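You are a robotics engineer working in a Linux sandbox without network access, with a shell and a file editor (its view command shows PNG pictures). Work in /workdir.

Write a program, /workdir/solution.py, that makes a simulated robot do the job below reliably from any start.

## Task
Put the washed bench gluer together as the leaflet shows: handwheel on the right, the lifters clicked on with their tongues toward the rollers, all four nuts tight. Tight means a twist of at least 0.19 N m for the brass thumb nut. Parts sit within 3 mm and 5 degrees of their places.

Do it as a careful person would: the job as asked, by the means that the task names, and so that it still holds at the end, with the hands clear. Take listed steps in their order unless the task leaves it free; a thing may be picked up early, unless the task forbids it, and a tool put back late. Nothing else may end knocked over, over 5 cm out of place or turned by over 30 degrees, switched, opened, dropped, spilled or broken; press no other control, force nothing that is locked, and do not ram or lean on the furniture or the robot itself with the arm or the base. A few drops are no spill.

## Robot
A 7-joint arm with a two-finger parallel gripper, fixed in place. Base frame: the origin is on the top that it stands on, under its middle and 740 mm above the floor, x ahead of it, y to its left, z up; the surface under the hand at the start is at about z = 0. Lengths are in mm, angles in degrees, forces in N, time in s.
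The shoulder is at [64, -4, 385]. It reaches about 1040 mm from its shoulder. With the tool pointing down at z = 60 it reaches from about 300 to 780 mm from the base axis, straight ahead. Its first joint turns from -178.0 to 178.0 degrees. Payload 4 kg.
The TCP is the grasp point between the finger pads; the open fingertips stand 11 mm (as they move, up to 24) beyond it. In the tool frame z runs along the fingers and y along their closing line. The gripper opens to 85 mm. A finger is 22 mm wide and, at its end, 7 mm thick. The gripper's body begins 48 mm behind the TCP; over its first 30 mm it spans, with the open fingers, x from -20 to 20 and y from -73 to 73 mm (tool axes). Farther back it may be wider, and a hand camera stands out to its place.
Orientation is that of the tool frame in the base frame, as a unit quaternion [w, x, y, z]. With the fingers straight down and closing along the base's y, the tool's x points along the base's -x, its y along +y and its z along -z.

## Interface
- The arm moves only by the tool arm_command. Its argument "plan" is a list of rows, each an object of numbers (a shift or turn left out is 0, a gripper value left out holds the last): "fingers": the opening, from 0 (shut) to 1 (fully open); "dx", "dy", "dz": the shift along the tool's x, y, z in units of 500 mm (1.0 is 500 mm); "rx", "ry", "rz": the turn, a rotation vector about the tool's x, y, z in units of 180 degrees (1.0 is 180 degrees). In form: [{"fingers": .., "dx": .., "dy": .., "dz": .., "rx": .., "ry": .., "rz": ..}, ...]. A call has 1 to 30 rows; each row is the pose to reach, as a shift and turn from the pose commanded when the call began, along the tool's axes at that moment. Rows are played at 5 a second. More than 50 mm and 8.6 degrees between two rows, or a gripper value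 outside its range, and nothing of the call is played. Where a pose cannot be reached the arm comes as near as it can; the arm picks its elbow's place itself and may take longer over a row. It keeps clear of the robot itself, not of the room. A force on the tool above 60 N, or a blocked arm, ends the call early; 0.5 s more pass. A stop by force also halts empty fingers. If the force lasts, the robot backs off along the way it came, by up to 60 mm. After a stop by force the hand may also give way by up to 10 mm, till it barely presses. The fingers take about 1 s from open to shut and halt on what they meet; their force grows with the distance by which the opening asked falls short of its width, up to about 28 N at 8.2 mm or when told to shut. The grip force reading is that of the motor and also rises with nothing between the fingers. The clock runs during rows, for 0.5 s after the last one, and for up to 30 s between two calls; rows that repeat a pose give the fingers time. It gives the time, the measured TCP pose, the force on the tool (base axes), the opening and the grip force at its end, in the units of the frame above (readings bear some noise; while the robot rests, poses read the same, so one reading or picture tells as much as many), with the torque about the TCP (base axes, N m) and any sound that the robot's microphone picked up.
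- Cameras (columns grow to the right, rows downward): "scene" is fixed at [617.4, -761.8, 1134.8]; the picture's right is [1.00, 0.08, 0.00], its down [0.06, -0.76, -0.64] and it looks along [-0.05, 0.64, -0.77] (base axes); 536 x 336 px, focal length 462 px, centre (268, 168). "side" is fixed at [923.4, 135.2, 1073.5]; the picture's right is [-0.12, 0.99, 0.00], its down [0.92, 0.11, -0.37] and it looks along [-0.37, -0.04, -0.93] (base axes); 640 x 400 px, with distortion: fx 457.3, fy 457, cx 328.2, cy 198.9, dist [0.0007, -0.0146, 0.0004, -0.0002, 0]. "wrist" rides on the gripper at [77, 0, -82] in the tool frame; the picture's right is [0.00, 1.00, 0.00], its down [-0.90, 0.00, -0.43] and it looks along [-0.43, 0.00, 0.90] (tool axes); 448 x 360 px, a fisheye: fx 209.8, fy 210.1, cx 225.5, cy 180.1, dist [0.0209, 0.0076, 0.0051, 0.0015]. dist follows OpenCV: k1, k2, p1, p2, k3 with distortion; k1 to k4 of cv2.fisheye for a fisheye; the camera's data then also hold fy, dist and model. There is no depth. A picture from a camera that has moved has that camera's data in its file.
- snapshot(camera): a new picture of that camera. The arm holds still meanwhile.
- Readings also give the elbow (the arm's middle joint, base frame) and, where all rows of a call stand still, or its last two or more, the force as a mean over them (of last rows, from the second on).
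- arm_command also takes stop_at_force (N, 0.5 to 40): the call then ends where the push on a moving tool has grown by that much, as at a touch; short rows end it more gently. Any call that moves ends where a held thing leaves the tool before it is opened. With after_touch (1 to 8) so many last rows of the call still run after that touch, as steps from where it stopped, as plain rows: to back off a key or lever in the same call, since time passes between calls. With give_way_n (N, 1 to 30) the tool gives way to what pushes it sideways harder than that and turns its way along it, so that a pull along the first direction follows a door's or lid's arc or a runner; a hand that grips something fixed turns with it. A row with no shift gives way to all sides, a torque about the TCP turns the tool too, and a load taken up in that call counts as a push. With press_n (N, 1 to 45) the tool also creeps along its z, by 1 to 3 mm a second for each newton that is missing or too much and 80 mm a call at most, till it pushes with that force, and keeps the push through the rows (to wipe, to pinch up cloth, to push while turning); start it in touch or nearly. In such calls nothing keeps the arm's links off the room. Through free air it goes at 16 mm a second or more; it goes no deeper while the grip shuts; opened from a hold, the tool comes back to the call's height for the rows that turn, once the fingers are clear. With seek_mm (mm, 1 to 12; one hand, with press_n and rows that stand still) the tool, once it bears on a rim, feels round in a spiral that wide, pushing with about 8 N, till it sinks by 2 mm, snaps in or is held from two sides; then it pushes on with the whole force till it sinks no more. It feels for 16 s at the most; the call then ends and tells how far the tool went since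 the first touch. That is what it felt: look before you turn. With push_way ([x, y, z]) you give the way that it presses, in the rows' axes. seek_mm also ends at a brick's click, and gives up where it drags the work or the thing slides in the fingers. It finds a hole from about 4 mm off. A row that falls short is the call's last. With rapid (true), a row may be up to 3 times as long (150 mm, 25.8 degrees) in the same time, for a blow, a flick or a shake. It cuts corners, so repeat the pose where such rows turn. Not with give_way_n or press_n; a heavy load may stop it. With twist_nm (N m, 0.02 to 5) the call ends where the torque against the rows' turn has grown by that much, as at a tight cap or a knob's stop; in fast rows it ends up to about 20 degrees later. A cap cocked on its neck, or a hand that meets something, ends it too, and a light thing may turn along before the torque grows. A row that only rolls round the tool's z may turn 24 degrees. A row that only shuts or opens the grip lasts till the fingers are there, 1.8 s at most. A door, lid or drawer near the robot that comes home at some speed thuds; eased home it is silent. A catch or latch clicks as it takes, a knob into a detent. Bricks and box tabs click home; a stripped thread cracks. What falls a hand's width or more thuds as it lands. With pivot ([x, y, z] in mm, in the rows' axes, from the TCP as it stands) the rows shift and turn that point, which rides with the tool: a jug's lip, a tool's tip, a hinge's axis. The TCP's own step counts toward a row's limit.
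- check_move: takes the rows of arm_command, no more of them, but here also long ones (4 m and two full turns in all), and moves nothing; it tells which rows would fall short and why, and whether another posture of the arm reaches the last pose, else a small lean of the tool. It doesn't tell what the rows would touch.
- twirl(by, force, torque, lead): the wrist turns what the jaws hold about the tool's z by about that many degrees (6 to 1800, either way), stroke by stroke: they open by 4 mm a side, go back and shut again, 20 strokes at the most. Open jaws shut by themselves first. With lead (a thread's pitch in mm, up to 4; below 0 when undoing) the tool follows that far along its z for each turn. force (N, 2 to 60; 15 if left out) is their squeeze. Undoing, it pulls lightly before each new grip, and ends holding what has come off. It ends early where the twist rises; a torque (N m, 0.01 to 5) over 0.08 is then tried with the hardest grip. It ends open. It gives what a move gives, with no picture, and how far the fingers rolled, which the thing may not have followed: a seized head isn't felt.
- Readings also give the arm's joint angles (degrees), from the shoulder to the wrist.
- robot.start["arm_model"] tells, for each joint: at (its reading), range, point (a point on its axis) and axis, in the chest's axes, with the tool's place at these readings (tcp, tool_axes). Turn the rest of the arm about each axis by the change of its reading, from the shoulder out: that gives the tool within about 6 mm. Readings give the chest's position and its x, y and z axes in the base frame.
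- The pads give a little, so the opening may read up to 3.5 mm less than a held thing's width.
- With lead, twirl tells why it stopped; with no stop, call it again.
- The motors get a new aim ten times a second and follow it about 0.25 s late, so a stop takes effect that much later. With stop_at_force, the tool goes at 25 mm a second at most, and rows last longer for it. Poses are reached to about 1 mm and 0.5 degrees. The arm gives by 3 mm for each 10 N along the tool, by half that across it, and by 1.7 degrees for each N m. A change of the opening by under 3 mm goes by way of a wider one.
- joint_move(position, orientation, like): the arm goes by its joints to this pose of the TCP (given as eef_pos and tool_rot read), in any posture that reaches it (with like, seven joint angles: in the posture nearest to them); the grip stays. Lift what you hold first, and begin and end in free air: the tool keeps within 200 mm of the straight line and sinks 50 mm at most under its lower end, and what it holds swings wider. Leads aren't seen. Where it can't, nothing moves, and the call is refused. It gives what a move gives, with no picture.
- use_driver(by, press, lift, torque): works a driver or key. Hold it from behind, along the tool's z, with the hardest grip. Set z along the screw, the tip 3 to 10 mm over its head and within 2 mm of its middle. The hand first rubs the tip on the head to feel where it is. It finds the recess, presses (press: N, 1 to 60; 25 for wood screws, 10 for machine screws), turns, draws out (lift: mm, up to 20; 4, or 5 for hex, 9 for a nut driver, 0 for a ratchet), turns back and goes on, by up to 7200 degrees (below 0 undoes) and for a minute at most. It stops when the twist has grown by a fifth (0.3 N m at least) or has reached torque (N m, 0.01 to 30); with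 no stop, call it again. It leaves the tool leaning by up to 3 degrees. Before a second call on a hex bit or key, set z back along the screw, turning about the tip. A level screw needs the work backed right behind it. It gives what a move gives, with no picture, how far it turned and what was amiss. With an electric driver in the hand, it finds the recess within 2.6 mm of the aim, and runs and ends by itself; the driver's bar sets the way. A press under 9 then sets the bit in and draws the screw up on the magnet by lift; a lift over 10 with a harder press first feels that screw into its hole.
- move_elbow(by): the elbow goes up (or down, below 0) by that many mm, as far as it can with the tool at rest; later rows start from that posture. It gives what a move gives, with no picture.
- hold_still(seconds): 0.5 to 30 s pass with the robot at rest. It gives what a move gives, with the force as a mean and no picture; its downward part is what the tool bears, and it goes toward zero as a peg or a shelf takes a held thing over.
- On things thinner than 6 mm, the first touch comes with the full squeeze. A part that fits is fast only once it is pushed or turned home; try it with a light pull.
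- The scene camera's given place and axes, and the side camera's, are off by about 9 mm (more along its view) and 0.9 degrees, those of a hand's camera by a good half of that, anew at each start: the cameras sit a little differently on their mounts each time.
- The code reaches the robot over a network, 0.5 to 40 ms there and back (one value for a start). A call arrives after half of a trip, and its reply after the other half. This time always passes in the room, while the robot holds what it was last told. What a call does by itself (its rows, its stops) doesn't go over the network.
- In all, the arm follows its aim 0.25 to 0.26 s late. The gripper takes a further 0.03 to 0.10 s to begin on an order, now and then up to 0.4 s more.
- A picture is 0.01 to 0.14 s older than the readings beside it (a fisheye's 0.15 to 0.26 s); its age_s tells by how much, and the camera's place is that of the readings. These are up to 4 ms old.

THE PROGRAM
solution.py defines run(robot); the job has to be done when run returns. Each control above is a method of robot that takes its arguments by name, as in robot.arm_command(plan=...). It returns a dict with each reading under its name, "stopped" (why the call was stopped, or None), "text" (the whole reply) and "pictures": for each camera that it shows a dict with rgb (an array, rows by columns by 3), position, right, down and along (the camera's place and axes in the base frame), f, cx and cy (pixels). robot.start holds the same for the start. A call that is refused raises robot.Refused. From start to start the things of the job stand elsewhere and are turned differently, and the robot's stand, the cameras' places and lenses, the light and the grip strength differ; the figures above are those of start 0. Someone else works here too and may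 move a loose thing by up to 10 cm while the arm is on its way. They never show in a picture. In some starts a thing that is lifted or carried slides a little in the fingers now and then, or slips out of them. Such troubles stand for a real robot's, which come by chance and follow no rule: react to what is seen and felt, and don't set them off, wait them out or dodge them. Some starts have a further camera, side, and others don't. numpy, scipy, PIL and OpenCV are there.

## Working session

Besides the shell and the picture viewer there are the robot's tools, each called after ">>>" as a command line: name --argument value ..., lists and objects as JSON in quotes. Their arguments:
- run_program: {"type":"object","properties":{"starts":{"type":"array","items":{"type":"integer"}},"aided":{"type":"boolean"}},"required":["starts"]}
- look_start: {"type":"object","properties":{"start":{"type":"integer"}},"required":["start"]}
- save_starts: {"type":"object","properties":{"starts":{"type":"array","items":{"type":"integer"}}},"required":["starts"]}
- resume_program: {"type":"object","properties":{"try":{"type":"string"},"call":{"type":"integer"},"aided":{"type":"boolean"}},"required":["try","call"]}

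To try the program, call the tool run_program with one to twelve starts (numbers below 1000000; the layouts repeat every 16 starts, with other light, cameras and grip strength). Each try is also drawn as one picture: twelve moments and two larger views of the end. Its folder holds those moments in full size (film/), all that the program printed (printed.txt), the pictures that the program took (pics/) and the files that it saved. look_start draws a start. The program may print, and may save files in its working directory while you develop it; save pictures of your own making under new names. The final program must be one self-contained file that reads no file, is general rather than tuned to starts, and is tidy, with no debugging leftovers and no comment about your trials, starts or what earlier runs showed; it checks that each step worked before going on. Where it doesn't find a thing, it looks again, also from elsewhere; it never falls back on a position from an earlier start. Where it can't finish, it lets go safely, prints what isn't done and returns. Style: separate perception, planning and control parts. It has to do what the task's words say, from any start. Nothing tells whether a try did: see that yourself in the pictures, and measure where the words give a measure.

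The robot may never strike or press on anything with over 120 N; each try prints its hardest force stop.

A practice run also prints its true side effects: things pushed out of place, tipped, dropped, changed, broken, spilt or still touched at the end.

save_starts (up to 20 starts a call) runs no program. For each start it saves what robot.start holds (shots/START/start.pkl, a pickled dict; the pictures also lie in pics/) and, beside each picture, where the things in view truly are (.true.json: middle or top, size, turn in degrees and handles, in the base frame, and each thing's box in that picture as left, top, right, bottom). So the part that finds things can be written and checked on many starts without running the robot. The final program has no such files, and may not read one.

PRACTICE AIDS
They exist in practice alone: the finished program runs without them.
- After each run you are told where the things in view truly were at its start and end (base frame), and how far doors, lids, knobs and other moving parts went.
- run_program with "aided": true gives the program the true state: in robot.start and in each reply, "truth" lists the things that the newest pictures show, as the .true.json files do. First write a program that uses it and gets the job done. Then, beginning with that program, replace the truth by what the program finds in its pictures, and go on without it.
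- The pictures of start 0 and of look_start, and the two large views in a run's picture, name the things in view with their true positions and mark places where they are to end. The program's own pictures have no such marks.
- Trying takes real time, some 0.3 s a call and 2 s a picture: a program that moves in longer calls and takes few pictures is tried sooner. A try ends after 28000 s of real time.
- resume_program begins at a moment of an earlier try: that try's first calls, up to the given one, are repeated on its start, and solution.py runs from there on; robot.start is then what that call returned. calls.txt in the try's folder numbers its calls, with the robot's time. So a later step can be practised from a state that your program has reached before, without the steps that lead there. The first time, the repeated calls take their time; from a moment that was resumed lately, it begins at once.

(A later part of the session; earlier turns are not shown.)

```bash
cd /workdir; cat src/i_control.py src/j_eyes.py
```

```text
# ===================================================================== control

class Arm:
    """Moves the robot, and keeps its newest readings."""

    FULL_OPENING, CLEAR_HEIGHT, ELBOW_ASTRAY = 85.0, 390.0, 225.0

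    def __init__(self, robot):
        self.robot, self.reach, self.sounds = robot, Reach(robot.start), []
        self.note(robot.start)

    def note(self, reply):
        w, x, y, z = reply["tool_rot"]
        self.T = pose(reply["eef_pos"], Rotation.from_quat([x, y, z, w]).as_matrix())
        self.opening, self.force = reply["gripper_width"], np.array(reply["force"])
        self.reply, self.stopped = reply, reply["stopped"]
        self.sounds += re.findall(r"snap|pop", str(reply.get("heard")))

    def call(self, control, **arguments):
        try:
            self.note(getattr(self.robot, control)(**arguments))
        except self.robot.Refused as refusal:
            raise Trouble(f"the robot refused {control}: {refusal}") from None

    def rows(self, poses, opening=None):
        plan, spin = [], np.zeros(3)
        for T in poses:
            step = inverse(self.T) @ T
            short = rotvec_of(step[:3, :3])
            spin = min(short, short - 2 * np.pi * unit(short), key=lambda r: np.linalg.norm(r - spin))
            values = np.r_[step[:3, 3] / 500, spin / np.pi]
            plan.append(dict(zip(("dx", "dy", "dz", "rx", "ry", "rz"), map(float, values))))
            if opening is not None:
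                plan[-1]["fingers"] = float(np.clip(opening / self.FULL_OPENING, 0, 1))
        return plan

    def can_follow(self, path):
        """Asks the robot whether it would get through these poses."""
        keep = np.unique(np.linspace(0, len(path) - 1, 30).round().astype(int))
        try:
            return not self.robot.check_move(plan=self.rows([path[i] for i in keep])).get("would fall short")
        except self.robot.Refused:
            return True

    def follow(self, path, speed=45.0, opening=None, **options):
        """Goes through the poses at speed (mm a row), starting and stopping softly.  False if it was stopped."""
        path = [self.T] + list(path)
        rate = min(8.0, speed / 3)
        effort = np.cumsum([0] + [max(distance(A, B) / speed, angle_between(A, B) / rate, 1e-6)
                                  for A, B in zip(path, path[1:])])
        calls = int(effort[-1] / 20) + 1
        for start in np.arange(calls) * effort[-1] / calls:
            count = int(effort[-1] / calls + 1) + (4 if speed > 8 else 0)
            pace = np.minimum(np.minimum(np.arange(count) + 1, (count - np.arange(count)) * 0.7), 3 if speed > 8 else 0.7)
            marks = np.interp(start + np.cumsum(pace) / pace.sum() * effort[-1] / calls, effort, np.arange(len(path)))
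            poses = [between(path[i], path[i + 1], m - i) for m in marks for i in [min(int(m), len(path) - 2)]]
            self.call("arm_command", plan=self.rows(poses, opening), **options)
            if self.stopped or distance(self.T, poses[-1]) > 12:
                return False
        return True

    def feel(self, T, force, speed=4.0):
        """Goes straight to T, or until it touches something.  False if it did."""
        return self.follow([T], speed, stop_at_force=force)

    def settle(self, T, tolerance, tries=4):
        """Corrects the pose by small steps till the readings are within tolerance."""
        for _ in range(tries):
            if distance(self.T, T) < tolerance and angle_between(self.T, T) < 0.3:
                break
            self.call("arm_command", plan=self.rows([between(self.T, T, 0.5), between(self.T, T, 0.85)]))

    def press(self, force, seek=None):
        """Pushes straight down with a force; with seek it first feels round for the way in."""
        options = {"seek_mm": seek} if seek else {}
        self.call("arm_command", plan=[{}] * 3, press_n=force, push_way=(-self.T[2, :3]).tolist(), **options)

    def rub(self, shift, force):
        """Shifts aside and back while pushing down, so that a part slips off a ledge that it has caught on."""
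        plan = self.rows([shifted(self.T, share * shift) for share in (0, 0, 0, 0.5, 1, 1, 1, 0.5, 0.2, 0.2)])
        self.call("arm_command", plan=plan, press_n=force, push_way=(-self.T[2, :3]).tolist())

    def twirl(self, by, torque):
        """Screws on with the hardest grip, and ends open.  True if the twist rose to torque."""
        self.call("twirl", by=float(np.clip(by, 6, 1800)), force=60, torque=torque, lead=THREAD_PITCH)
        return "twist" in str(self.stopped)

    def wrench(self, by, torque):
        """Rolls slowly with the hardest grip, which may slip, then opens and goes back.  True if the twist rose to torque."""
        start, opening = self.T, self.opening
        self.set_fingers(0)
        self.call("arm_command", plan=[{"rz": by / 180 * (i + 1) / 30} for i in range(30)], twist_nm=torque)
        firm = "twist" in str(self.stopped)
        self.set_fingers(opening)
        self.follow([start])
        self.settle(start, 0.7, 2)
        return firm

    def set_fingers(self, opening):
        self.call("arm_command", plan=self.rows([self.T] * 3, opening))

    def elbow_off(self):
        return np.linalg.norm(self.reach.elbow(self.T) - self.reply["elbow"])

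    def raise_elbow(self, allowed=60.0):
        """Brings the elbow back over the arm, since the plans count on that."""
        if allowed < self.elbow_off() < self.ELBOW_ASTRAY:
            self.call("move_elbow", by=float(max(self.reach.elbow(self.T)[2] - self.reply["elbow"][2], 0) + 5))

    def go_along(self, path, space, speed, opening):
        """Follows a path in stretches, between which the elbow is raised."""
        while path:
            count = max(space.stretch(self.reply["joint angles"], [self.T] + path), 3)
            *_, guess = self.reach.drifting_elbows(self.reply["joint angles"], [self.T] + path[:count])  # dev
            if not self.follow(path[:count], speed, opening):
                raise Trouble(f"the arm stopped on its way: {self.stopped}")
            log("elbow", count, len(path), "miss", np.linalg.norm(guess - self.reply["elbow"]), "off", self.elbow_off(), "room", space.link_gaps(self.T, np.array(self.reply["elbow"])))
            path = path[count:]
            self.raise_elbow(20.0 if path else 60.0)

    def unwind(self, B):
        """Changes to the elbow-up posture, high over everything, and ends above B."""
        here, there = self.reach.coordinates(self.T), self.reach.coordinates(B)
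        height = self.CLEAR_HEIGHT
        if here[2] < height:
            self.follow([self.reach.pose_at(np.r_[here[:2], z, here[3:]]) for z in np.linspace(here[2], height, 8)[1:]])
        if self.T[2, 3] < height - 40:
            raise Trouble("the arm cannot rise to change its posture")
        T = self.reach.pose_at((there[0], np.clip(there[1], 380, 600), height, 0, 0, there[5]))
        x, y, z, w = map(float, Rotation.from_matrix(T[:3, :3]).as_quat())
        self.call("joint_move", position=T[:3, 3].tolist(), orientation=[w, x, y, z], like=self.reach.joints(T))

    def travel(self, B, space, opening, load=None, speed=45.0):
        """Goes to B through free room.  With a load the grip stays as it is."""
        self.raise_elbow()
        for attempt in range(2):
            path = space.route(self.T, B, max(opening, self.opening), load, self.reply["joint angles"][6])
            if path is None:
                raise Trouble("there is no free way for the hand")
            if (attempt or self.elbow_off() < self.ELBOW_ASTRAY) and self.can_follow(path):
                return self.go_along(path, space, speed, None if load else opening)
            if not attempt:
                self.unwind(B)
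        raise Trouble("the place is out of the arm's reach")

    def picture(self, camera="wrist"):
        self.call("hold_still", seconds=0.6)
        return self.robot.snapshot(camera=camera)["pictures"][camera]


class Eyes:
    """Takes the hand camera to where it is needed, and keeps the scene up to date."""

    SURVEY = (((-200, 50), (-170, -130), (170, -130), (200, 50)), ((380, 50), (370, -110), (-370, -110), (-380, 50)),
              ((-550, 50), (-540, -110), (540, -110), (550, 50)), ((0, -250), (0, 150)))

    def __init__(self, arm, scene):
        self.arm, self.scene = arm, scene
        self.mount, self.offset, self.tone = np.eye(4), np.zeros(3), None

    def view(self):
        view = View(self.arm.picture(), self.arm.opening, self.tone)
        view.correct(self.mount, self.offset)
        return view

    def look(self, target, span, level=0.0, wish=None):
        """A view of target from about span away, or None.  The hand keeps above level."""
        space = Space(self.arm.reach, self.scene.things(), level)
        for T in itertools.islice(space.viewpoints(target, span, self.arm.T, wish), 3):
            with contextlib.suppress(Trouble):
                self.arm.travel(T, space, Arm.FULL_OPENING)
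                return self.view()
        return None

    def find_station(self):
        """Finds the frame and the leaflet behind it, from high above."""
        start = [View(p, self.arm.opening if name == "wrist" else None) for name, p in self.arm.robot.start["pictures"].items()]
        around = [turn_about(Z, bearing) @ (480, 0, 0) for bearing in (0, 40, 80, -40, -80)]
        for place in [T[:3, 3] for T in guess_frames(start, (300, 0), 800)] + around:
            view = self.look(place, 450, 270.0)
            frame = view and find_frame(view, place)
            if frame:
                break
        else:
            raise Trouble("the gluer's frame is nowhere to be seen")
        self.tone, self.scene.frame = bench_tone_around(view, frame), frame
        self.scene.fixed.append(frame)
        views = [view]
        for x in (0, -250, 250):
            views += filter(None, [self.look(apply(frame.T, (x, 270, 120)), 380, 270.0)])
            leaflet = find_leaflet(views, frame)
            if leaflet and leaflet.score > 0.3:
                break
        if leaflet:
            self.scene.fixed.append(leaflet)
        return self.calibrate(views, leaflet)

    def calibrate(self, views, leaflet):
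        """Measures the frame's pose and the camera's mounting from several sides.  Returns all views taken."""
        frame, offsets = self.scene.frame, []
        sightings = [Thing(FRAME, frame.T, view=frame.view)]
        side = 1 if self.arm.reach.coordinates(self.arm.T)[5] > 0 else -1
        for lean, roll in ((0, 125), (0, 50), (-25, 50), (-25, -50), (0, -50), (0, -125)):
            view = self.look(apply(frame.T, 30 * Z), 240, 0.0, (lean, side * roll))
            if view:
                views.append(view)
                offsets.append(self.arm.T[:3, 3] - apply(view.given, inverse(CAMERA_MOUNT)[:3, 3]))
                self.offset = np.median(offsets, 0)
                sighting = sight_frame(view, frame.T)
                if sighting.score > 0.55:
                    sightings.append(sighting)
                self.mount, frame.T = solve_mount(sightings, self.offset)
        if len(sightings) < 4:
            raise Trouble("the frame cannot be measured")
        for view in views:
            view.bench = self.tone
            view.__dict__.pop("paints", None)
            view.correct(self.mount, self.offset)
        if leaflet:
            leaflet.T = max(leaflet, find_leaflet(views[:3], frame) or leaflet, key=lambda t: t.score).T
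        return views

    def survey(self, views, kinds, fallen=False):
        """Looks over the bench in widening rings till all things of these kinds are known."""
        frame = self.scene.frame
        for number, ring in enumerate(self.SURVEY):
            if any(self.scene.missing(kind) > 0 for kind in kinds):
                views += filter(None, [self.look(apply(frame.T, (x, y, 0)), 270) for x, y in ring])
                self.scene.discover(views, frame.T @ pose(-30 * Y), (min(400 + 150 * number, 600), 330), fallen)
        return views

    def inspect(self, point):
        """Looks closely at a place, for things in any way of lying."""
        view = self.look(point, 190)
        if view:
            self.scene.review(view)
            self.scene.discover([view], flat_pose(*point[:2]), (170, 170), fallen=True)

    def locate(self, kind):
        """The loose things of a kind; if none is trusted, it looks at the doubtful places and then everywhere."""
        def known(trust=Scene.SURE):
            return [t for t in self.scene.loose if t.kind is kind and t.trust >= trust]
        for attempt in range(2):
            hints = sorted((t for t in self.scene.hints if t.kind is kind), key=lambda t: -t.score)
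            while hints and not known():
                place = hints[0].middle
                self.inspect(place)
                hints = [t for t in hints if np.linalg.norm(t.middle - place) > 60]
            if known():
                return known()
            self.scene.hints = [t for t in self.scene.hints if t.kind is not kind]
            if not attempt:
                self.survey([], [kind], fallen=True)
        if not known(-np.inf):
            raise Trouble(f"no {kind.name} is to be seen")
        return known(-np.inf)
```

```bash
cd /workdir; cat src/k_job.py; cat dev/rec.py dev/e8.py
```

```text
class Hand:
    """Takes things, carries them and puts them down, and knows what it holds."""

    EMPTY = 1.0

    def __init__(self, arm, eyes, planner):
        self.arm, self.eyes, self.planner, self.scene = arm, eyes, planner, eyes.scene
        self.hold, self.parted_at = None, np.zeros(3)

    @property
    def held_pose(self):
        return self.arm.T @ self.hold.in_hand

    def tool_for(self, goal, rise=0.0):
        return shifted(goal @ inverse(self.hold.in_hand), rise * Z)

    def height_over(self, goal):
        middle = self.hold.thing.kind.middle
        return (apply(self.held_pose, middle) - apply(goal, middle))[2]

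    def grips(self, grip):
        return max(grip.width - 3.5, self.EMPTY) < self.arm.opening < grip.width + 3.0

    def approach(self, thing, plan):
        """Hovers over a thing and plans anew till a close look bears the plan out.  Returns plan's hold and goal."""
        choice = plan(thing)
        for _ in range(4):
            if choice is None:
                return None, None
            hold, before = choice[0], thing.T
            self.arm.travel(hold.backed(hold.HOVER), self.planner.space(), Arm.FULL_OPENING)
            view = self.eyes.view()
            self.scene.review(view)
            self.scene.discover([view], flat_pose(*thing.middle[:2]), (150, 150), thing not in self.scene.loose)
            if thing not in self.scene.loose:
                raise Trouble(f"the {thing.kind.name} is no longer where it was")
            log("hover", thing.kind.name, thing.middle, "moved", distance(before, thing.T), angle_between(before, thing.T), "score", thing.score)
            if (distance(before, thing.T) < 5 and angle_between(before, thing.T) < 5
                    and self.planner.can_take(hold, self.planner.space(thing), 1.0)):
                return choice
            choice = plan(thing)
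        raise Trouble(f"the {thing.kind.name} cannot be made out")

    def take(self, hold):
        """Goes down from over the thing, shuts the fingers on it and lifts it."""
        arm, thing = self.arm, hold.thing
        arm.follow([hold.backed(hold.HOVER - 10)], 6.0, hold.opening)
        if arm.feel(hold.backed(12), 6.0, 5.0):
            arm.feel(hold.tool, 4.0, 3.0)
        if abs((inverse(hold.tool) @ arm.T)[2, 3]) < 2.5:
            arm.settle(hold.tool, 1.0, 2)
            hold.shut_at(arm.T)
            arm.set_fingers(0)
            log("grip", arm.opening, hold.grip.width, "off", apply(inverse(arm.T), hold.tool[:3, 3]), "force", arm.reply["grip_force"])
            if self.grips(hold.grip):
                return self.lift(hold)
            arm.set_fingers(hold.opening)
        arm.follow([hold.backed(hold.HOVER)], 12.0)
        self.eyes.inspect(thing.middle)
        raise Trouble(f"the fingers missed the {thing.kind.name}")

    def lift(self, hold):
        """Lifts what the fingers have shut on; if it does not come along as it should, puts it back."""
        arm, thing = self.arm, hold.thing
        path = [arm.T] + [shifted(arm.T, d) for d in self.planner.way_out(hold)]
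        log("way out", path[-1][:3, 3] - path[0][:3, 3]) if len(path) > 2 else None
        self.scene.loose.remove(thing)
        self.hold = hold
        for T in path[1:]:
            if not arm.follow([T], 8.0 if T is path[-1] else 4.0):
                break
        try:
            self.check()
        except Trouble:
            if arm.opening > self.EMPTY:
                arm.follow(path[-2::-1], 2.0, stop_at_force=4.0)
                self.let_go(hold.opening)
                self.eyes.inspect(thing.middle)
            raise

    def check(self):
        """Makes sure that the thing is still held, and measures how it sits in the fingers."""
        hold = self.hold
        view = self.eyes.view()
        found = fit_held(hold.thing.kind, hold.in_hand, hold.pads, view, self.scene.things())
        show(view, [Thing(hold.thing.kind, view.tool @ hold.in_hand), found])
        log("held", found.score, "w", self.arm.opening, "force", self.arm.force)
        if not self.grips(hold.grip) or found.score < 0.3:
            raise Trouble(f"the {hold.thing.kind.name} is not in the fingers as it was taken")
        hold.in_hand = inverse(view.tool) @ found.T
        return view

    def carry(self, goal, rise):
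        self.arm.travel(self.tool_for(goal, rise), self.planner.space(), self.hold.grip.width, self.hold.load, 30.0)
        return self.check()

    def lower(self, seat, goal):
        """Lets the part down into its guides by touch, feeling for them if need be.  True if it went in."""
        def is_in():
            return self.height_over(goal) < seat.stop + 2.5 and self.grips(self.hold.grip)

        arm, above = self.arm, self.tool_for(goal, seat.entry + 4)
        if arm.feel(above, 5.0, 5.0):
            arm.settle(above, 0.5, 2)
            arm.feel(self.tool_for(goal, seat.stop - 4), 5.0, 2.0)
        log("down", (apply(self.held_pose, seat.kind.middle) - apply(goal, seat.kind.middle)) @ self.scene.frame.T[:3, :3], arm.sounds[-1:])
        if not is_in() and self.grips(self.hold.grip):
            arm.press(9.0, 3.0)
            log("seek", (apply(self.held_pose, seat.kind.middle) - apply(goal, seat.kind.middle)) @ self.scene.frame.T[:3, :3])
        return is_in()

    def let_go(self, opening=None):
        """Opens the fingers a little and draws the hand up."""
        hold, self.hold, self.parted_at = self.hold, None, self.held_pose[:3, 3]
        self.arm.set_fingers(opening or hold.grip.width + Planner.RELEASE_PLAY)
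        self.withdraw()

    def withdraw(self):
        self.arm.feel(shifted(self.arm.T, 30 * Z), 8.0, 5.0)
        self.arm.follow([shifted(self.arm.T, 30 * Z)], 15.0)

    def put_down(self, goal):
        """Sets the thing down on the bench, by touch."""
        self.arm.travel(self.tool_for(goal, 40), self.planner.space(), self.hold.grip.width, self.hold.load, 30.0)
        if self.arm.feel(self.tool_for(goal, 10), 3.0, 4.0):
            self.arm.feel(self.tool_for(goal, -6), 2.5, 1.5)
        log("put down at", self.height_over(goal), self.arm.force)
        self.scene.loose.append(Thing(self.hold.thing.kind, goal))
        self.let_go()

    def empty(self):
        """After trouble: sets down what is held, or looks for it where it was lost."""
        if self.hold is None:
            return
        self.arm.call("hold_still", seconds=0.5)
        thing, place = self.hold.thing, self.held_pose[:3, 3] * (1, 1, 0)
        self.arm.feel(shifted(self.arm.T, max(140 - self.held_pose[2, 3], 10) * Z), 15.0, 5.0)
        if self.arm.opening > self.EMPTY:
            thing.T = self.held_pose
            choice = self.planner.to_bench(thing, holds=[self.hold])
            if choice is None:
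                raise Trouble(f"there is no room to put the {thing.kind.name} down")
            self.put_down(choice[1])
            place = choice[1][:3, 3]
        self.hold, self.parted_at = None, place
        self.eyes.inspect(place)


class Job:
    """Fits the parts one by one, and checks each."""

    def __init__(self, robot):
        self.arm, self.scene = Arm(robot), Scene()
        self.eyes, self.planner = Eyes(self.arm, self.scene), Planner(self.arm.reach, self.scene)
        self.hand = Hand(self.arm, self.eyes, self.planner)
        self.todo, self.flaws = list(SEATS), []

    def get_to_know_bench(self):
        self.scene.map_bare_bench(self.eyes.survey(self.eyes.find_station(), PARTS))

    def choose(self, kind):
        """The handiest loose thing of a kind."""
        def rank(t):
            return t.setbacks, self.planner.in_the_way(t) is not None, t.score < Scene.CERTAIN, distance(t.T, self.scene.frame.T)
        return min(self.eyes.locate(kind), key=rank)

    def fetch(self, seat):
        """Gets a part for this seat into the hand, held so that it can be fitted.  Returns its goal pose."""
        for _ in range(6):
            thing = self.choose(seat.kind)
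            thing.setbacks += 1
            cover = self.planner.in_the_way(thing)
            if not cover:
                hold, goal = self.hand.approach(thing, lambda t: self.planner.to_seat(t, seat))
                if hold:
                    self.hand.take(hold)
                    return goal
            hold, goal = self.hand.approach(cover or thing, lambda t: self.planner.to_bench(t, None if cover else seat))
            if not hold:
                self.eyes.inspect(thing.middle)
                raise Trouble(f"the fingers cannot get at the {(cover or thing).kind.name}")
            self.hand.take(hold)
            self.hand.put_down(goal)
            thing.setbacks -= 1
        raise Trouble(f"the {seat.kind.name} cannot be held as it needs to be")

    def insert(self, seat, goal):
        """Carries the held part over its seat and lets it down; if it will not go in, looks at it anew."""
        arm, hand = self.arm, self.hand
        for _ in range(3):
            hand.carry(goal, seat.entry + 25)
            checkpoint(self, f"over{SEATS.index(seat)}", goal=goal)
            if hand.lower(seat, goal):
                return
            arm.feel(shifted(arm.T, (seat.entry + 15 - min(hand.height_over(goal), seat.entry)) * Z), 15.0, 4.0)
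        raise Trouble(f"the {seat.kind.name} will not go onto its seat")

    def release(self, seat, goal):
        """Pushes the part home where it needs that, and lets go of it."""
        if seat.kind is LIFTER and not self.clicked():
            self.arm.press(10.0)
        if seat.kind in (BLOCK, STRAP):
            self.arm.rub(2.0 * unit(seat.place[0, 3] * self.scene.frame.T[:3, 0]), 6.0)
            log("rub", self.hand.height_over(goal))
        self.hand.let_go()
        self.arm.set_fingers(Arm.FULL_OPENING)

    def clicked(self):
        return self.arm.sounds[-1:] == ["snap"]

    def is_on(self, seat):
        """Looks whether a part sits on this seat.  One that stands too high there counts as loose again."""
        kind, goal, others = seat.kind, self.goal_of(seat), self.scene.things()
        target, views = apply(goal, kind.middle), []
        for roll in (None, 70, -70):
            at_hand = roll is None and np.linalg.norm(self.arm.T[:3, 3] - target) < 130
            views += filter(None, [self.eyes.view() if at_hand else self.eyes.look(target, 200, wish=roll and (0, roll))])
            found = fit_seated(kind, goal, views, others, np.arange(0, seat.stop + 1, 4.0))
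            rise = highest_rise(found, goal)
            log("confirm", found.score, "rise", rise, angle_between(found.T, goal))
            show(views[-1], [Thing(kind, goal), found])
            if found.score > 0.5 and -3.0 < rise < seat.stop + 3.0:
                return True
        if found.score > 0.42 and -4.0 < rise < seat.stop + 4.0:
            return True
        found = fit_seated(kind, goal, views, others, np.arange(0, seat.entry + 1, 4.0))
        if found.score > 0.5 and highest_rise(found, goal) > 0 and not overlaps(found, self.scene.loose):
            self.scene.loose.append(found)
        return False

    def goal_of(self, seat):
        return self.scene.frame.T @ seat.place

    def go_over(self, point, opening, rolls):
        """Puts the upright fingers' tips 30 mm over a point of the gluer, and returns the pose that would touch it."""
        tools = [pose(point, self.scene.frame.T[:3, :3] @ turn_about(Z, roll) @ Reach.DOWN) @ pose(-fingertip(opening) * Z)
                 for roll in rolls]
        tool = min(tools, key=lambda T: self.arm.reach.strain(T) + angle_between(T, self.arm.T) / 90)
        self.arm.travel(shifted(tool, 30 * Z), self.planner.space(), opening)
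        return tool

    def click_home(self, lifter):
        """Presses on a lifter's back with shut fingers."""
        tool = self.go_over(apply(lifter.T, LIFTER.shape.high * Z), 0.0, range(0, 360, 90))
        self.arm.feel(shifted(tool, -4 * Z), 10.0, 2.0)
        self.hand.withdraw()

    def screw_down(self, nut):
        """Runs a nut that sits on its thread down to the strap."""
        arm, width, height, stiff = self.arm, NUT.grips[0].width, 7.5, False
        self.go_over(nut.T[:3, 3] + (height + 2.5) * Z, width + 12, range(0, 360, 15))
        arm.raise_elbow(25.0)
        for _ in range(8):
            found = fit_seated(NUT, nut.T, [self.eyes.view()], self.scene.things(nut), (height, 0, 4, 8))
            if found.score > 0.4:
                height = max(found.T[2, 3] - nut.T[2, 3], 0)
            log("nut", found.score, height, stiff, arm.reply["elbow"])
            tool = pose(nut.T[:3, 3] + (height + 2.5 + fingertip(width)) * Z, turn_about(Z, yaw_of(arm.T)) @ Reach.DOWN)
            if distance(arm.T, tool) > 4 and not arm.feel(tool, 5.0, 3.0):
                raise Trouble("the fingers do not get round a thumb nut")
            arm.settle(tool, 0.7, 2)
            if stiff and height < 2.0:
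                return
            stiff = arm.twirl(height / THREAD_PITCH * 360 + 200, 0.13)
            height = max(height - arm.reply["fingers rolled"] / 360 * THREAD_PITCH, 0)
        raise Trouble("a thumb nut does not run down its thread")

    def tighten(self):
        """Turns the nut between the fingers on, stroke by stroke, then tests that it stands the twist asked for."""
        checkpoint(self, f"snug{len(self.scene.fitted)}")
        arm = self.arm
        arm.follow([arm.T @ pose(R=turn_about(Z, min(arm.reply["joint angles"][6] + 65, 0)))])
        for _ in range(3):
            for _ in range(4):
                arm.wrench(90, TIGHT_TWIST + 0.14)
            if arm.wrench(60, TIGHT_TWIST + 0.03):
                return
        self.flaws.append("a thumb nut may not be tight")

    def secure(self, seat, part):
        """Clicks on or screws down a part that sits on its seat."""
        if seat.kind is LIFTER and not self.clicked():
            self.click_home(part)
        if seat.kind is NUT:
            self.screw_down(part)
            self.tighten()
            self.hand.withdraw()

    def place(self, seat):
        """Gets a part onto its seat, trying anew after trouble."""
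        for tries_left in range(7, -1, -1):
            goal = None
            try:
                self.hand.empty()
                goal = self.fetch(seat)
                self.arm.sounds.clear()
                self.insert(seat, goal)
                self.release(seat, goal)
            except Trouble as trouble:
                log("TROUBLE", trouble)
                if not tries_left:
                    raise
                with contextlib.suppress(Trouble):
                    self.hand.empty()
            near = np.linalg.norm((self.hand.parted_at - self.goal_of(seat)[:3, 3])[:2]) < 100
            if goal is not None and self.hand.hold is None and near and self.is_on(seat):
                return
        raise Trouble(f"the {seat.kind.name} does not stay on its seat")

    def fit(self, seat):
        self.place(seat)
        part = Thing(seat.kind, self.goal_of(seat))
        self.scene.loose = [t for t in self.scene.loose if not overlaps(t, [part])]
        self.scene.fitted.append(part)
        for tries_left in (2, 1, 0):
            try:
                self.secure(seat, part)
                return self.todo.remove(seat)
            except Trouble as trouble:
                log("TROUBLE", trouble)
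                if not tries_left:
                    raise
                self.hand.withdraw()

    def look_over(self):
        """Checks from two sides that the parts in sight are all still in their places."""
        target = apply(self.scene.frame.T, 70 * Z)
        views = list(filter(None, [self.eyes.look(target, 220, wish=(0, roll)) for roll in (60, -60)]))
        for part in self.scene.fitted:
            others = self.scene.things(part)
            if evidence(part.shape, part.T, views, others)[2] > 0.5:
                found = fit_seated(part.kind, part.T, views, others)
                log("final", part.kind.name, found.score, highest_rise(found, part.T))
                if found.score < 0.35 or abs(highest_rise(found, part.T)) > 4.0:
                    self.flaws.append(f"a {part.kind.name} does not look in place")

    def stand_clear(self):
        """Sets down what is still held, and takes the hand up out of the way."""
        with contextlib.suppress(Trouble):
            self.hand.empty()
        if self.hand.hold is None and self.arm.T[2, 3] < 220:
            with contextlib.suppress(Trouble):
                self.arm.feel(shifted(self.arm.T, (220 - self.arm.T[2, 3]) * Z), 10.0, 5.0)


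def run(robot):
    job = Job(robot)
    try:
        job.get_to_know_bench()
        for seat in SEATS:
            job.fit(seat)
        job.look_over()
    except Trouble as trouble:
        job.flaws.append(f"{trouble}; still to fit: {', '.join(seat.kind.name for seat in job.todo)}")
    finally:
        job.stand_clear()
    print("Not done: " + "; ".join(job.flaws) if job.flaws else "The bench gluer is put together.")


# ---- dev recorder
import pickle, time, os, sys, traceback, io, glob
np.set_printoptions(suppress=True, precision=2, linewidth=170)
REC = None
def log(*a):
    print(f'[{REC.n}]', *[round(float(x), 2) if isinstance(x, (float, np.floating)) else x for x in a])
def show(v, things, name=None, width=None):
    centre = things[0].middle; width = width or max(90, 2.3 * things[0].shape.radius); size = 400
    c = v.project(np.array([centre], float))[0]; k = size / (width * v.focus[0] / np.linalg.norm(v.eye - centre))
    M = np.array([[k, 0, size / 2 - k * c[0]], [0, k, size / 2 - k * c[1]]]); im = cv2.warpAffine(v.rgb, M, (size, size), flags=cv2.INTER_CUBIC).clip(0, 255).astype(np.uint8)
    for n, t in enumerate(things):
        P, _, w = visible_edges(t.shape, t.T, v, ())
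        for u in v.project(apply(t.T, P)) * k + M[:, 2]: cv2.circle(im, tuple((u * 8).round().astype(int)), 5, [(255, 0, 0), (0, 255, 0), (0, 120, 255)][n % 3], -1, cv2.LINE_AA, 3)
    cv2.putText(im, f'{REC.n} {name or ""}', (4, 16), 0, 0.5, (255, 255, 0), 1)
    cv2.imwrite(f'o_{REC.n:04d}{name or ""}.png', im[..., ::-1])
class Rec:
    def __init__(s, robot, verbose=False):
        global REC; REC = s
        s._r = robot; s.start = robot.start; s.Refused = robot.Refused; s.n = 0; s.last = robot.start; s.verbose = verbose; s._hard = []
    def __getattr__(s, name):
        f = getattr(s._r, name)
        def g(**kw):
            try: r = f(**kw)
            except s.Refused as e: print('   REFUSED', name, str(e)[:300]); raise
            s.n += 1
            if name == 'snapshot':
                pickle.dump(dict(pic=r['pictures'][kw['camera']], truth=r.get('truth'), last={k: v for k, v in s.last.items() if k not in ('pictures', 'truth')}), open(f's_{s.n:04d}.pkl', 'wb'))
            elif name == 'check_move':
                if r.get('would fall short'): print(f'   [{s.n}] check:', r['text'][:300].replace('\n', ' '))
            else:
                s.last = r
                extra = [l for l in r['text'].split('\n') if not l.startswith(('clock', 'eef_pos', 'tool_rot', 'force', 'wrist_torque', 'gripper_width', 'grip_force', 'joint angles', 'elbow', 'chest', 'joints allow', 'truth', 'mean force'))]
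                hard = [l for l in extra if l.startswith(('hardest', 'stops so'))]
                if hard == getattr(s, '_hard', None): extra = [l for l in extra if l not in hard]
                s._hard = hard
                if s.verbose or r['stopped'] or extra:
                    print(f"   [{s.n}] {name[:8]} {len(kw.get('plan', []))} { {k: v for k, v in kw.items() if k != 'plan'} } t={r['clock']} p={r['eef_pos']} f={r['force']} m={r['wrist_torque']} w={r['gripper_width']} q7={round(r['joint angles'][6])}", ' | '.join(extra).replace('the force on the tool changed by as much as was asked; the commanded pose now lies on the row\'s line, as far al', 'TOUCH')[:300])
            return r
        return g
_OBJ = {k: v for k, v in globals().items() if isinstance(v, Kind)}
_OBJ.update({k + '.shape': v.shape for k, v in list(_OBJ.items())})
_OBJ.update({f'{k}.grip{i}': g for k, v in list(_OBJ.items()) if isinstance(v, Kind) for i, g in enumerate(v.grips)})
_OBJ.update({c.__name__: c for c in list(globals().values()) if isinstance(c, type) and c.__module__ == Thing.__module__})
_OBJ.update({f'seat{i}': s for i, s in enumerate(SEATS)})
_IDS = {id(v): k for k, v in _OBJ.items()}
class _P(pickle.Pickler):
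    def persistent_id(s, o):
        if isinstance(o, (View, Rec)): return 'none'
        return _IDS.get(id(o))
class _U(pickle.Unpickler):
    def persistent_load(s, k): return _OBJ.get(k)
def checkpoint(job, tag, **extra):
    job.arm.call('hold_still', seconds=0.5)
    with open(f'c_{REC.n:04d}_{tag}.pkl', 'wb') as f:
        pickle.dump(dict(n=REC.n, pos=job.arm.reply['eef_pos'], clock=job.arm.reply['clock'], q=job.arm.reply['joint angles']), f)
        _P(f).dump((job, extra))
    log('CHECKPOINT', tag)
def restore(robot):
    best = None
    for p in sorted(glob.glob('/workdir/runs/*/c_*.pkl')):
        h = pickle.load(open(p, 'rb'))
        d = np.linalg.norm(np.subtract(h['pos'], robot.start['eef_pos'])) + np.abs(np.subtract(h['q'], robot.start['joint angles'])).sum() + abs(h['clock'] - robot.start['clock'])
        if best is None or d <= best[0]: best = d, p
    with open(best[1], 'rb') as f:
        h = pickle.load(f); job, extra = _U(f).load()
    robot.n = h['n']; job.arm.robot = robot; job.arm.note(robot.start); log('RESTORED', best)
    return job, extra
def dev(main):
    def run(robot):
        out = sys.stdout; sys.stdout = open('log.txt', 'w', buffering=1); t0 = time.time(); r = Rec(robot); end = 'ok'
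        try: end = main(r) or end
        except Exception as e: traceback.print_exc(file=sys.stdout); end = repr(e)
        sys.stdout = out; print(end, 'real', round(time.time() - t0), 'calls', r.n)
    return run

@dev
def run(robot):
    extra = {}
    if robot.start['clock'] < 1:
        job = Job(robot)
        job.get_to_know_bench()
        log('frame', job.scene.frame.T[:3, 3], yaw_of(job.scene.frame.T), 'mount', job.eyes.mount[:3, 3], job.eyes.offset)
        log([(t.kind.name.split()[-1], round(float(t.score), 2)) for t in job.scene.fixed[3:] + job.scene.loose])
        checkpoint(job, 'survey')
    else:
        job, extra = restore(robot)
    if QUICK:
        Job.screw_down = lambda s, nut: setattr(nut, 'T', shifted(nut.T, 7.5 * Z)); Job.tighten = lambda s: None
    for seat in SEATS[len(job.scene.fitted):UPTO]:
        job.fit(seat)
        checkpoint(job, f'done{SEATS.index(seat)}')
    if not QUICK: job.look_over()
    job.stand_clear()
    return f'ok {job.flaws}'
UPTO, QUICK = 15, False
```

```bash
cd /workdir; cat dev/core.py dev/ed.py dev/lg.sh dev/t16.py dev/t18.py; ls runs | tail -30; du -sh runs; df -h . | tail -1
```

```text
import glob, pickle, json, time, sys, os
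os.environ['OMP_NUM_THREADS']='1'; os.environ['OPENBLAS_NUM_THREADS']='1'
for _f in sorted(glob.glob('/workdir/src/*.py')): exec(compile(open(_f).read(),_f,'exec'))
np.set_printoptions(suppress=True,precision=2,linewidth=170)
from vw import save, grid
def draw(view,things,scale=1.0,color=(255,40,0),im=None):
    if im is None: im=cv2.resize(view.rgb.astype(np.uint8),None,fx=scale,fy=scale,interpolation=cv2.INTER_CUBIC)
    for t in things:
        P,_,w=visible_edges(t.shape,t.T,view,())
        for u in (view.project(apply(t.T,P))+.5)*scale-.5: cv2.circle(im,tuple((u*8).round().astype(int)),4,color,-1,cv2.LINE_AA,3)
    return im
def truths(s):
    seen={}
    for f in glob.glob(f'/workdir/shots/{s}/pics/*.true.json'):
        for t in json.load(open(f))['things']: seen[(t['name'],tuple(t['centre']))]=t
    return list(seen.values())
def load(run):
    d=pickle.load(open(f'/workdir/runs/{run}/shots.pkl','rb'))
    V=[]
    for s in d['shots']:
        v=View(s['pic'],s['last']['gripper_width'] if s['cam']=='wrist' else None); v.tag=s['tag']; v.shot=s; V.append(v)
    return d,V
RUNS={s:f'010_start{s}' for s in (0,1,2,3,4,5,7)}; RUNS.update({s:f'011_start{s}' for s in (6,9,11,12,13,14,15)})
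def calibrated(run):
    d,V=load(run); cache=f'/workdir/runs/{run}/cal.pkl'
    if os.path.exists(cache): T,mount,offset,tone=pickle.load(open(cache,'rb'))
    else:
        start=[View(p,85 if c=='wrist' else None) for c,p in d['start']['pictures'].items()]
        F=find_frame(V[0],guess_frames(start,(300,0),800)[0][:3,3]); tone=bench_tone_around(V[0],F)
        offset=np.median([np.array(v.shot['last']['eef_pos'])-v.tool[:3,3] for v in V],0)
        S=[F]; mount,T=solve_mount(S,offset)
        for v in V[2:]+V[1:2]:
            v.correct(mount,offset,5)
            if evidence(FRAME.shape,T,[v])[2]<.6: continue
            f=sight_frame(v,T)
            if f.score>.6: S.append(f); mount,T=solve_mount(S,offset)
            else: print('weak',v.tag,f.score)
        pickle.dump((T,mount,offset,tone),open(cache,'wb'))
    for v in V: v.bench=tone; v.correct(mount,offset)
    return d,V,Thing(FRAME,T),mount,offset
def all_truth(d):
    seen={}
    for tr in [d['start'].get('truth')]+[s['truth'] for s in d['shots']]:
        for t in tr or []: seen[(t['name'],tuple(np.round(np.array(t['centre'])/8)))]=t
    out=[]
    for t in seen.values():
        if not any(o['name']==t['name'] and np.linalg.norm(np.subtract(o['centre'],t['centre']))<6 for o in out): out.append(t)
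    return out
KINDS={'glue trough':TROUGH,'brass glue roller':GLUE_ROLLER,'rubber feed roller':FEED_ROLLER,'blue bearing block':BLOCK,'black top strap':STRAP,'feed table':TABLE,'brass thumb nut':NUT,'white sheet lifter':LIFTER,'roller rest':ROLLER_REST,'feed table rest':TABLE_REST,'leaflet':LEAFLET}
def true_thing(t):
    k=KINDS[t['name']]; yaw=t['yaw']+(90 if k.spin is X else 0)
    return Thing(k,flat_pose(*t['centre'],yaw)@pose(-k.middle*(k is not GLUE_ROLLER)))
def zoom(v,things,centre,width,size=300):
    c=v.project(np.array([centre],float))[0]; k=size/(width*v.focus[0]/np.linalg.norm(v.eye-centre))
    M=np.array([[k,0,size/2-k*c[0]],[0,k,size/2-k*c[1]]]); im=cv2.warpAffine(v.rgb,M,(size,size),flags=cv2.INTER_CUBIC).clip(0,255).astype(np.uint8)
    for n,t in enumerate(things):
        P,_,w=visible_edges(t.shape,t.T,v,())
        for u in v.project(apply(t.T,P))*k+M[:,2]: cv2.circle(im,tuple((u*8).round().astype(int)),5,[(255,0,0),(0,255,0),(0,120,255)][n%3],-1,cv2.LINE_AA,3)
    return im
def _rec():
    if 'restore' not in globals(): exec(compile(open('/workdir/dev/rec.py').read(),'rec','exec'),globals())
def ckpt(path):
    _rec(); f=open(sorted(glob.glob('/workdir/runs/'+path))[-1],'rb'); pickle.load(f); return _U(f).load()
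def shot(run,n,job=None):
    job=job or ckpt(run+'/c_*survey.pkl')[0]
    s=pickle.load(open(f'/workdir/runs/{run}/s_{n:04d}.pkl','rb')); v=View(s['pic'],s['last']['gripper_width'],job.eyes.tone); v.correct(job.eyes.mount,job.eyes.offset); v.shot=s; return v
def sub(path, old, new):
    path='/workdir/src/'+path; s=open(path).read(); assert s.count(old)==1, (path, s.count(old), old); open(path,'w').write(s.replace(old,new))
def block(path, start, end, new):
    path='/workdir/src/'+path; s=open(path).read(); a=s.index(start); b=s.index(end,a+1) if end else len(s); open(path,'w').write(s[:a]+new+s[b:])
#!/bin/bash
# lg.sh run [pattern]
grep -vE "\]    fit |TOUCHong as the tool got$|CHECKPOINT (over|done)|hardest|stops so" runs/$1/log.txt | grep -E "${2:-.}" | sed -E 's/ t=[0-9.]+ p=\[[^]]*\]//; s/ m=\[[^]]*\]//; s/'"'"'push_way'"'"': \[[^]]*\],? ?//' | cut -c1-${3:-210}
from core import *
import re
def views_of(run):
    job,_=ckpt(run+'/c_*survey.pkl'); n=int(glob.glob(f'/workdir/runs/{run}/c_*survey.pkl')[0].split('c_')[-1][:4])
    return job,[shot(run,int(f[-8:-4]),job) for f in sorted(glob.glob(f'/workdir/runs/{run}/s_*.pkl')) if int(f[-8:-4])<n]
for run in sys.argv[1:]:
    job,V=views_of(run); s=int(run.split('start')[1]); sc=job.scene
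    tr=[t for t in all_truth(load(RUNS[s])[0]) if t['name'] in KINDS]
    out=[]
    for t in sc.loose+sc.hints:
        real=any(KINDS[u['name']] is t.kind and np.linalg.norm(t.middle[:2]-u['centre'][:2])<15 for u in tr)
        B=sc.things(t); b=bench_around(t.shape,t.T,best_views(V,apply(t.T,t.shape.high[2]*Z),B,3),B)
        if not real and t.score>.42 or real and b<.8: out.append(f"{'R' if real else 'f'}:{t.kind.name.split()[-1]} {t.score:.2f}/{b:.2f}"+('' if real else str(apply(inverse(sc.frame.T),t.middle)[:2].round())))
    print(run,' '.join(out))
from core import *
exec(open('t16.py').read().split('for run in')[0].split('\n',1)[1])
for run in sys.argv[1:]:
    t0=time.time()
    if run.isdigit():
        s=int(run); d,V,F,mount,offset=calibrated(RUNS[s]); sc=Scene(); sc.frame=F; sc.fixed+=[F,find_leaflet(V[:3],F)]
    else:
        job,V=views_of(run); s=int(run.split('start')[1]); sc=job.scene; sc.loose=[]; sc.hints=[]
        for t in sc.fixed: t.setbacks=0
    sc.discover(V,sc.frame.T@pose(-30*Y),(600,330))
    tr=[t for t in all_truth(load(RUNS[s])[0]) if t['name'] in KINDS and t['name']!='leaflet']
    out=[]
    for t in sc.loose+sc.hints:
        real=[u for u in tr if KINDS[u['name']] is t.kind and np.linalg.norm(t.middle[:2]-u['centre'][:2])<15]
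        tr=[u for u in tr if u not in real]
        if not real and t.score>.42 or real and t.score<.7: out.append(f"{'R' if real else 'f'}:{t.kind.name.split()[-1]} {t.score:.2f}"+('' if real else str(apply(inverse(sc.frame.T),t.middle)[:2].round())))
    print(run,' '.join(out),'MISS',[u['name'][-10:] for u in tr],round(time.time()-t0),flush=True)
011_start15
011_start6
011_start9
012_start0
013_start0
014_start0
015_start1
016_start1
017_start1
018_start1
019_start1
020_start1
021_start1
022_start1
023_start0
023_start15
023_start3
023_start5
024_start3
025_start14
025_start2
025_start3
025_start6
026_start2
027_start3
028_start3
029_start14
029_start2
029_start6
029_start8
1.4G	runs
/dev/vda        252G  2.8G   79G   4% /
```

```bash
cd /workdir; dev/lg.sh 029_start6 '.' 170 | sed -n '1,400p' | awk 'NR>20' | head -120; ls runs/029_start6 | head -50; ls runs/029_start6/film
```

```text
[73] hover glue trough [597.79 402.13  16.31] moved 1.14 0.19 score 0.86
[77] grip 2.8 2.0 off [ 0.36 -0.35  0.11] force 24.0
[80] held 0.67 w 2.8 force [-0.4  0.2 -2.3]
[83] elbow 30 30 miss 7.88 off 84.99 room [187.63  92.92 156.39]
[86] held 0.73 w 2.8 force [-0.4  0.1 -2.4]
[92] down [-0.07 -0.11 -0.41] []
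[98] confirm 0.88 rise 1.68 1.65
[102] elbow 17 17 miss 5.57 off 28.45 room [154.34 170.48 116.75]
[104] hover glue roller [648.18 287.83  27.29] moved 1.19 0.17 score 0.86
[108] grip 40.1 40.0 off [-0.53  0.06  0.97] force 28.5
[111] held 0.87 w 40.1 force [ 0.2  0.8 -4.2]
[113] elbow 19 19 miss 5.61 off 31.32 room [168.03 119.76 161.45]
[115] held 0.85 w 40.1 force [ 0.5 -0.2 -4.3]
[120] down [-1.01  0.14  0.89] []
[126] confirm 0.89 rise 1.73 0.99
[129] elbow 12 12 miss 3.18 off 77.93 room [201.35  88.65 144.99]
[132] hover sheet lifter [412.57 426.24  14.6 ] moved 1.19 0.23 score 0.89
[138] grip 14.3 14.0 off [-0.02 -0.32  0.12] force 28.3
[141] held 0.86 w 14.3 force [0.7 0.2 0.1]
[143] elbow 12 12 miss 2.18 off 51.4 room [159.43 116.74 157.51]
[145] held 0.86 w 14.3 force [-0.4 -0.3 -0.4]
[150] down [-0.42 -0.48  9.96] []
   [151] arm_comm 3 {'press_n': 9.0, 'seek_mm': 3.0} f=[-0.8, 1.3, 0.3] w=14.3 q7=-104 the tool went since the first touch: [-0.5, -1.5, -9.8] | heard: snap | stopped in 
[151] seek [ 0.17  0.87 -0.13]
[157] confirm 0.9 rise 0.83 0.66
[160] elbow 26 26 miss 6.82 off 39.25 room [177.43 149.44 107.62]
[162] hover sheet lifter [486.66 421.93  14.54] moved 0.56 0.51 score 0.9
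[166] grip 13.9 14.0 off [-0.69  0.09  0.37] force 28.7
[169] held 0.76 w 13.9 force [-0.4  0.   0. ]
[172] elbow 32 32 miss 6.82 off 11.79 room [127.27 171.86  85.49]
[174] put down at 2.18 [0.1 0.1 0.3]
[180] elbow 31 31 miss 2.27 off 97.47 room [ 97.14 192.39 126.07]
[183] hover sheet lifter [474.56 216.    12.04] moved 1.24 0.06 score 0.88
[188] grip 13.9 14.0 off [ 0.2   0.14 -0.3 ] force 28.6
[191] held 0.76 w 13.9 force [ 0.5 -0.6  0.6]
[194] elbow 33 33 miss 3.03 off 135.34 room [188.28  96.36 155.15]
[197] held 0.78 w 13.9 force [0.9 0.2 1.1]
[202] down [ 0.61  0.12 10.11] []
   [203] arm_comm 3 {'press_n': 9.0, 'seek_mm': 3.0} f=[1.2, -0.8, 0.5] w=13.9 q7=-109 the tool went since the first touch: [-0.3, -1.6, -9.6] | heard: snap | stopped in 
[203] seek [0.36 1.36 0.07]
[209] confirm 0.89 rise 0.16 0.93
[212] elbow 21 21 miss 5.6 off 55.93 room [166.2  113.43 170.23]
[214] hover sheet lifter [259.36 367.93  14.6 ] moved 0.75 1.02 score 0.91
[220] grip 14.0 14.0 off [-0.2   0.52  0.64] force 29.2
[223] held 0.88 w 14.0 force [ 0.   0.2 -0.2]
   [226] arm_comm 16 {} f=[0.5, 0.6, -1.0] w=0.1 q7=-112 heard: thud | stopped in row 11: the held thing left the tool; the commanded pose is now the measured one
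[226] TROUBLE the arm stopped on its way: stopped in row 11: the held thing left the tool; the commanded pose is now the measured one
[230] elbow 7 7 miss 2.72 off 8.39 room [144.15 127.86 152.76]
[234] confirm 0.44 rise -0.44 1.3
[237] elbow 28 28 miss 5.18 off 141.8 room [ 99.89 179.41 171.26]
[240] confirm 0.45 rise 0.14 1.35
[242] elbow 24 24 miss 7.18 off 83.68 room [165.52  93.52 172.18]
[245] confirm 0.42 rise 0.19 1.1
[247] elbow 14 14 miss 6.68 off 3.96 room [149.03 167.18 130.37]
[249] TROUBLE the fingers cannot get at the sheet lifter
[251] elbow 7 7 miss 2.55 off 3.98 room [130.17 182.75 133.59]
[255] elbow 11 11 miss 8.84 off 9.68 room [176.59 153.32 104.83]
[259] elbow 18 18 miss 9.46 off 7.23 room [176.87  87.88 174.47]
[263] elbow 10 10 miss 5.81 off 5.75 room [134.39 105.24 146.87]
[267] elbow 11 11 miss 7.53 off 15.43 room [144.69  38.59 151.83]
[271] elbow 9 9 miss 3.54 off 20.94 room [175.97  40.79 183.52]
[275] elbow 32 32 miss 9.12 off 5.71 room [145.63 175.76 122.23]
[279] elbow 9 9 miss 4.45 off 9.59 room [123.08 203.3  106.55]
[283] elbow 10 10 miss 9.81 off 5.37 room [109.25 214.35  94.24]
[287] elbow 7 7 miss 6.4 off 3.6 room [138.92 197.37  78.77]
[292] elbow 40 40 miss 15.8 off 32.66 room [ 85.33  50.   217.25]
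[296] elbow 28 28 miss 15.21 off 11.11 room [205.97 119.59 109.33]
[300] elbow 22 22 miss 10.13 off 26.98 room [ 99.46 164.51 148.47]
[304] elbow 20 20 miss 8.64 off 47.74 room [185.63  81.54 164.87]
[308] elbow 4 4 miss 3.0 off 45.54 room [176.61  83.87 176.1 ]
[310] hover sheet lifter [183.78 387.7   12.02] moved 3.17 1.07 score 0.62
[314] grip 0.0 14.0 off [ 0.04  0.51 -0.2 ] force 23.4
[318] elbow 3 1 miss 3.42 off 51.3 room [180.37  87.53 170.45]
[320] TROUBLE the fingers missed the sheet lifter
[322] elbow 5 5 miss 3.66 off 44.55 room [172.93  79.87 172.76]
[324] hover sheet lifter [141.03 331.95  12.  ] moved 5.79 2.49 score 0.58
[326] elbow 10 10 miss 9.24 off 85.8 room [188.12 101.03 152.57]
[329] hover sheet lifter [141.95 334.07  12.  ] moved 18.71 175.45 score 0.57
[331] elbow 14 14 miss 7.6 off 16.98 room [175.04  31.32 136.67]
[333] hover sheet lifter [133.78 323.08  12.  ] moved 7.31 177.29 score 0.57
[335] elbow 6 6 miss 7.72 off 8.74 room [178.01  59.42 170.42]
[337] hover sheet lifter [135.47 324.83  11.99] moved 2.41 0.86 score 0.58
[339] elbow 14 14 miss 11.09 off 50.66 room [195.83 104.98 137.7 ]
[341] hover sheet lifter [144.65 337.83  11.99] moved 5.07 174.69 score 0.58
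[341] TROUBLE the sheet lifter cannot be made out
[343] elbow 3 1 miss 2.73 off 37.72 room [203.79  94.35 137.53]
[345] hover sheet lifter [141.93 334.46  12.02] moved 1.32 1.77 score 0.53
[349] grip 0.0 14.0 off [ 0.18  0.86 -0.43] force 23.5
[353] elbow 13 13 miss 7.41 off 12.14 room [180.25  65.53 176.76]
[355] TROUBLE the fingers missed the sheet lifter
[357] elbow 3 1 miss 3.27 off 13.0 room [178.87  67.53 177.86]
[359] TROUBLE the fingers cannot get at the sheet lifter
[361] elbow 12 12 miss 4.83 off 31.56 room [199.28  90.19 144.43]
[363] hover sheet lifter [182.49 387.53  12.  ] moved 0.0 0.0 score 0.58
[367] grip 0.1 14.0 off [-1.03 -0.83  0.63] force 20.5
[371] elbow 10 10 miss 6.37 off 13.88 room [185.33  71.15 171.82]
[373] TROUBLE the fingers missed the sheet lifter
[375] elbow 4 4 miss 6.12 off 18.87 room [192.47  65.18 166.63]
[379] elbow 8 8 miss 7.27 off 12.46 room [182.65  41.02 167.36]
[383] elbow 8 16 miss 1.4 off 18.79 room [188.38  35.42 175.72]
[384] elbow 3 8 miss 6.16 off 37.33 room [194.24  29.71 169.37]
[386] elbow 3 5 miss 3.33 off 59.13 room [198.73  23.19 167.45]
[388] elbow 3 2 miss 2.91 off 27.38 room [196.1   43.36 167.75]
[390] TROUBLE the sheet lifter is no longer where it was
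Traceback (most recent call last):
  File "solution.py", line 2054, in run
    try: end = main(r) or end
               ~~~~^^^
  File "solution.py", line 2073, in run
    job.fit(seat)
    ~~~~~~~^^^^^^
  File "solution.py", line 1935, in fit
    self.place(seat)
    ~~~~~~~~~~^^^^^^
  File "solution.py", line 1919, in place
    goal = self.fetch(seat)
  File "solution.py", line 1802, in fetch
    hold, goal = self.hand.approach(cover or thing, lambda t: self.planner.to_bench(t, None if cover else seat))
                 ~~~~~~~~~~~~~~~~~~^^^^^^^^^^^^^^^^^^^^^^^^^^^^^^^^^^^^^^^^^^^^^^^^^^^^^^^^^^^^^^^^^^^^^^^^^^^^^
  File "solution.py", line 1660, in approach
c_0067_survey.pkl
c_0087_over0.pkl
c_0099_done0.pkl
c_0116_over1.pkl
c_0127_done1.pkl
c_0146_over2.pkl
c_0158_done2.pkl
c_0198_over3.pkl
c_0210_done3.pkl
calls.txt
film
film.png
log.txt
o_0080.png
o_0086.png
o_0098.png
o_0111.png
o_0115.png
o_0126.png
o_0141.png
o_0145.png
o_0157.png
o_0169.png
o_0191.png
o_0197.png
o_0209.png
o_0223.png
o_0234.png
o_0240.png
o_0245.png
pics
printed.txt
s_0005.pkl
s_0009.pkl
s_0013.pkl
s_0017.pkl
s_0021.pkl
s_0026.pkl
s_0030.pkl
s_0034.pkl
s_0038.pkl
s_0042.pkl
s_0046.pkl
s_0050.pkl
s_0054.pkl
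s_0058.pkl
s_0062.pkl
s_0066.pkl
s_0073.pkl
s_0080.pkl
00_0s.png
01_22s.png
02_65s.png
03_92s.png
04_119s.png
05_148s.png
06_210s.png
07_266s.png
08_332s.png
09_432s.png
10_611s.png
11_683s.png
```

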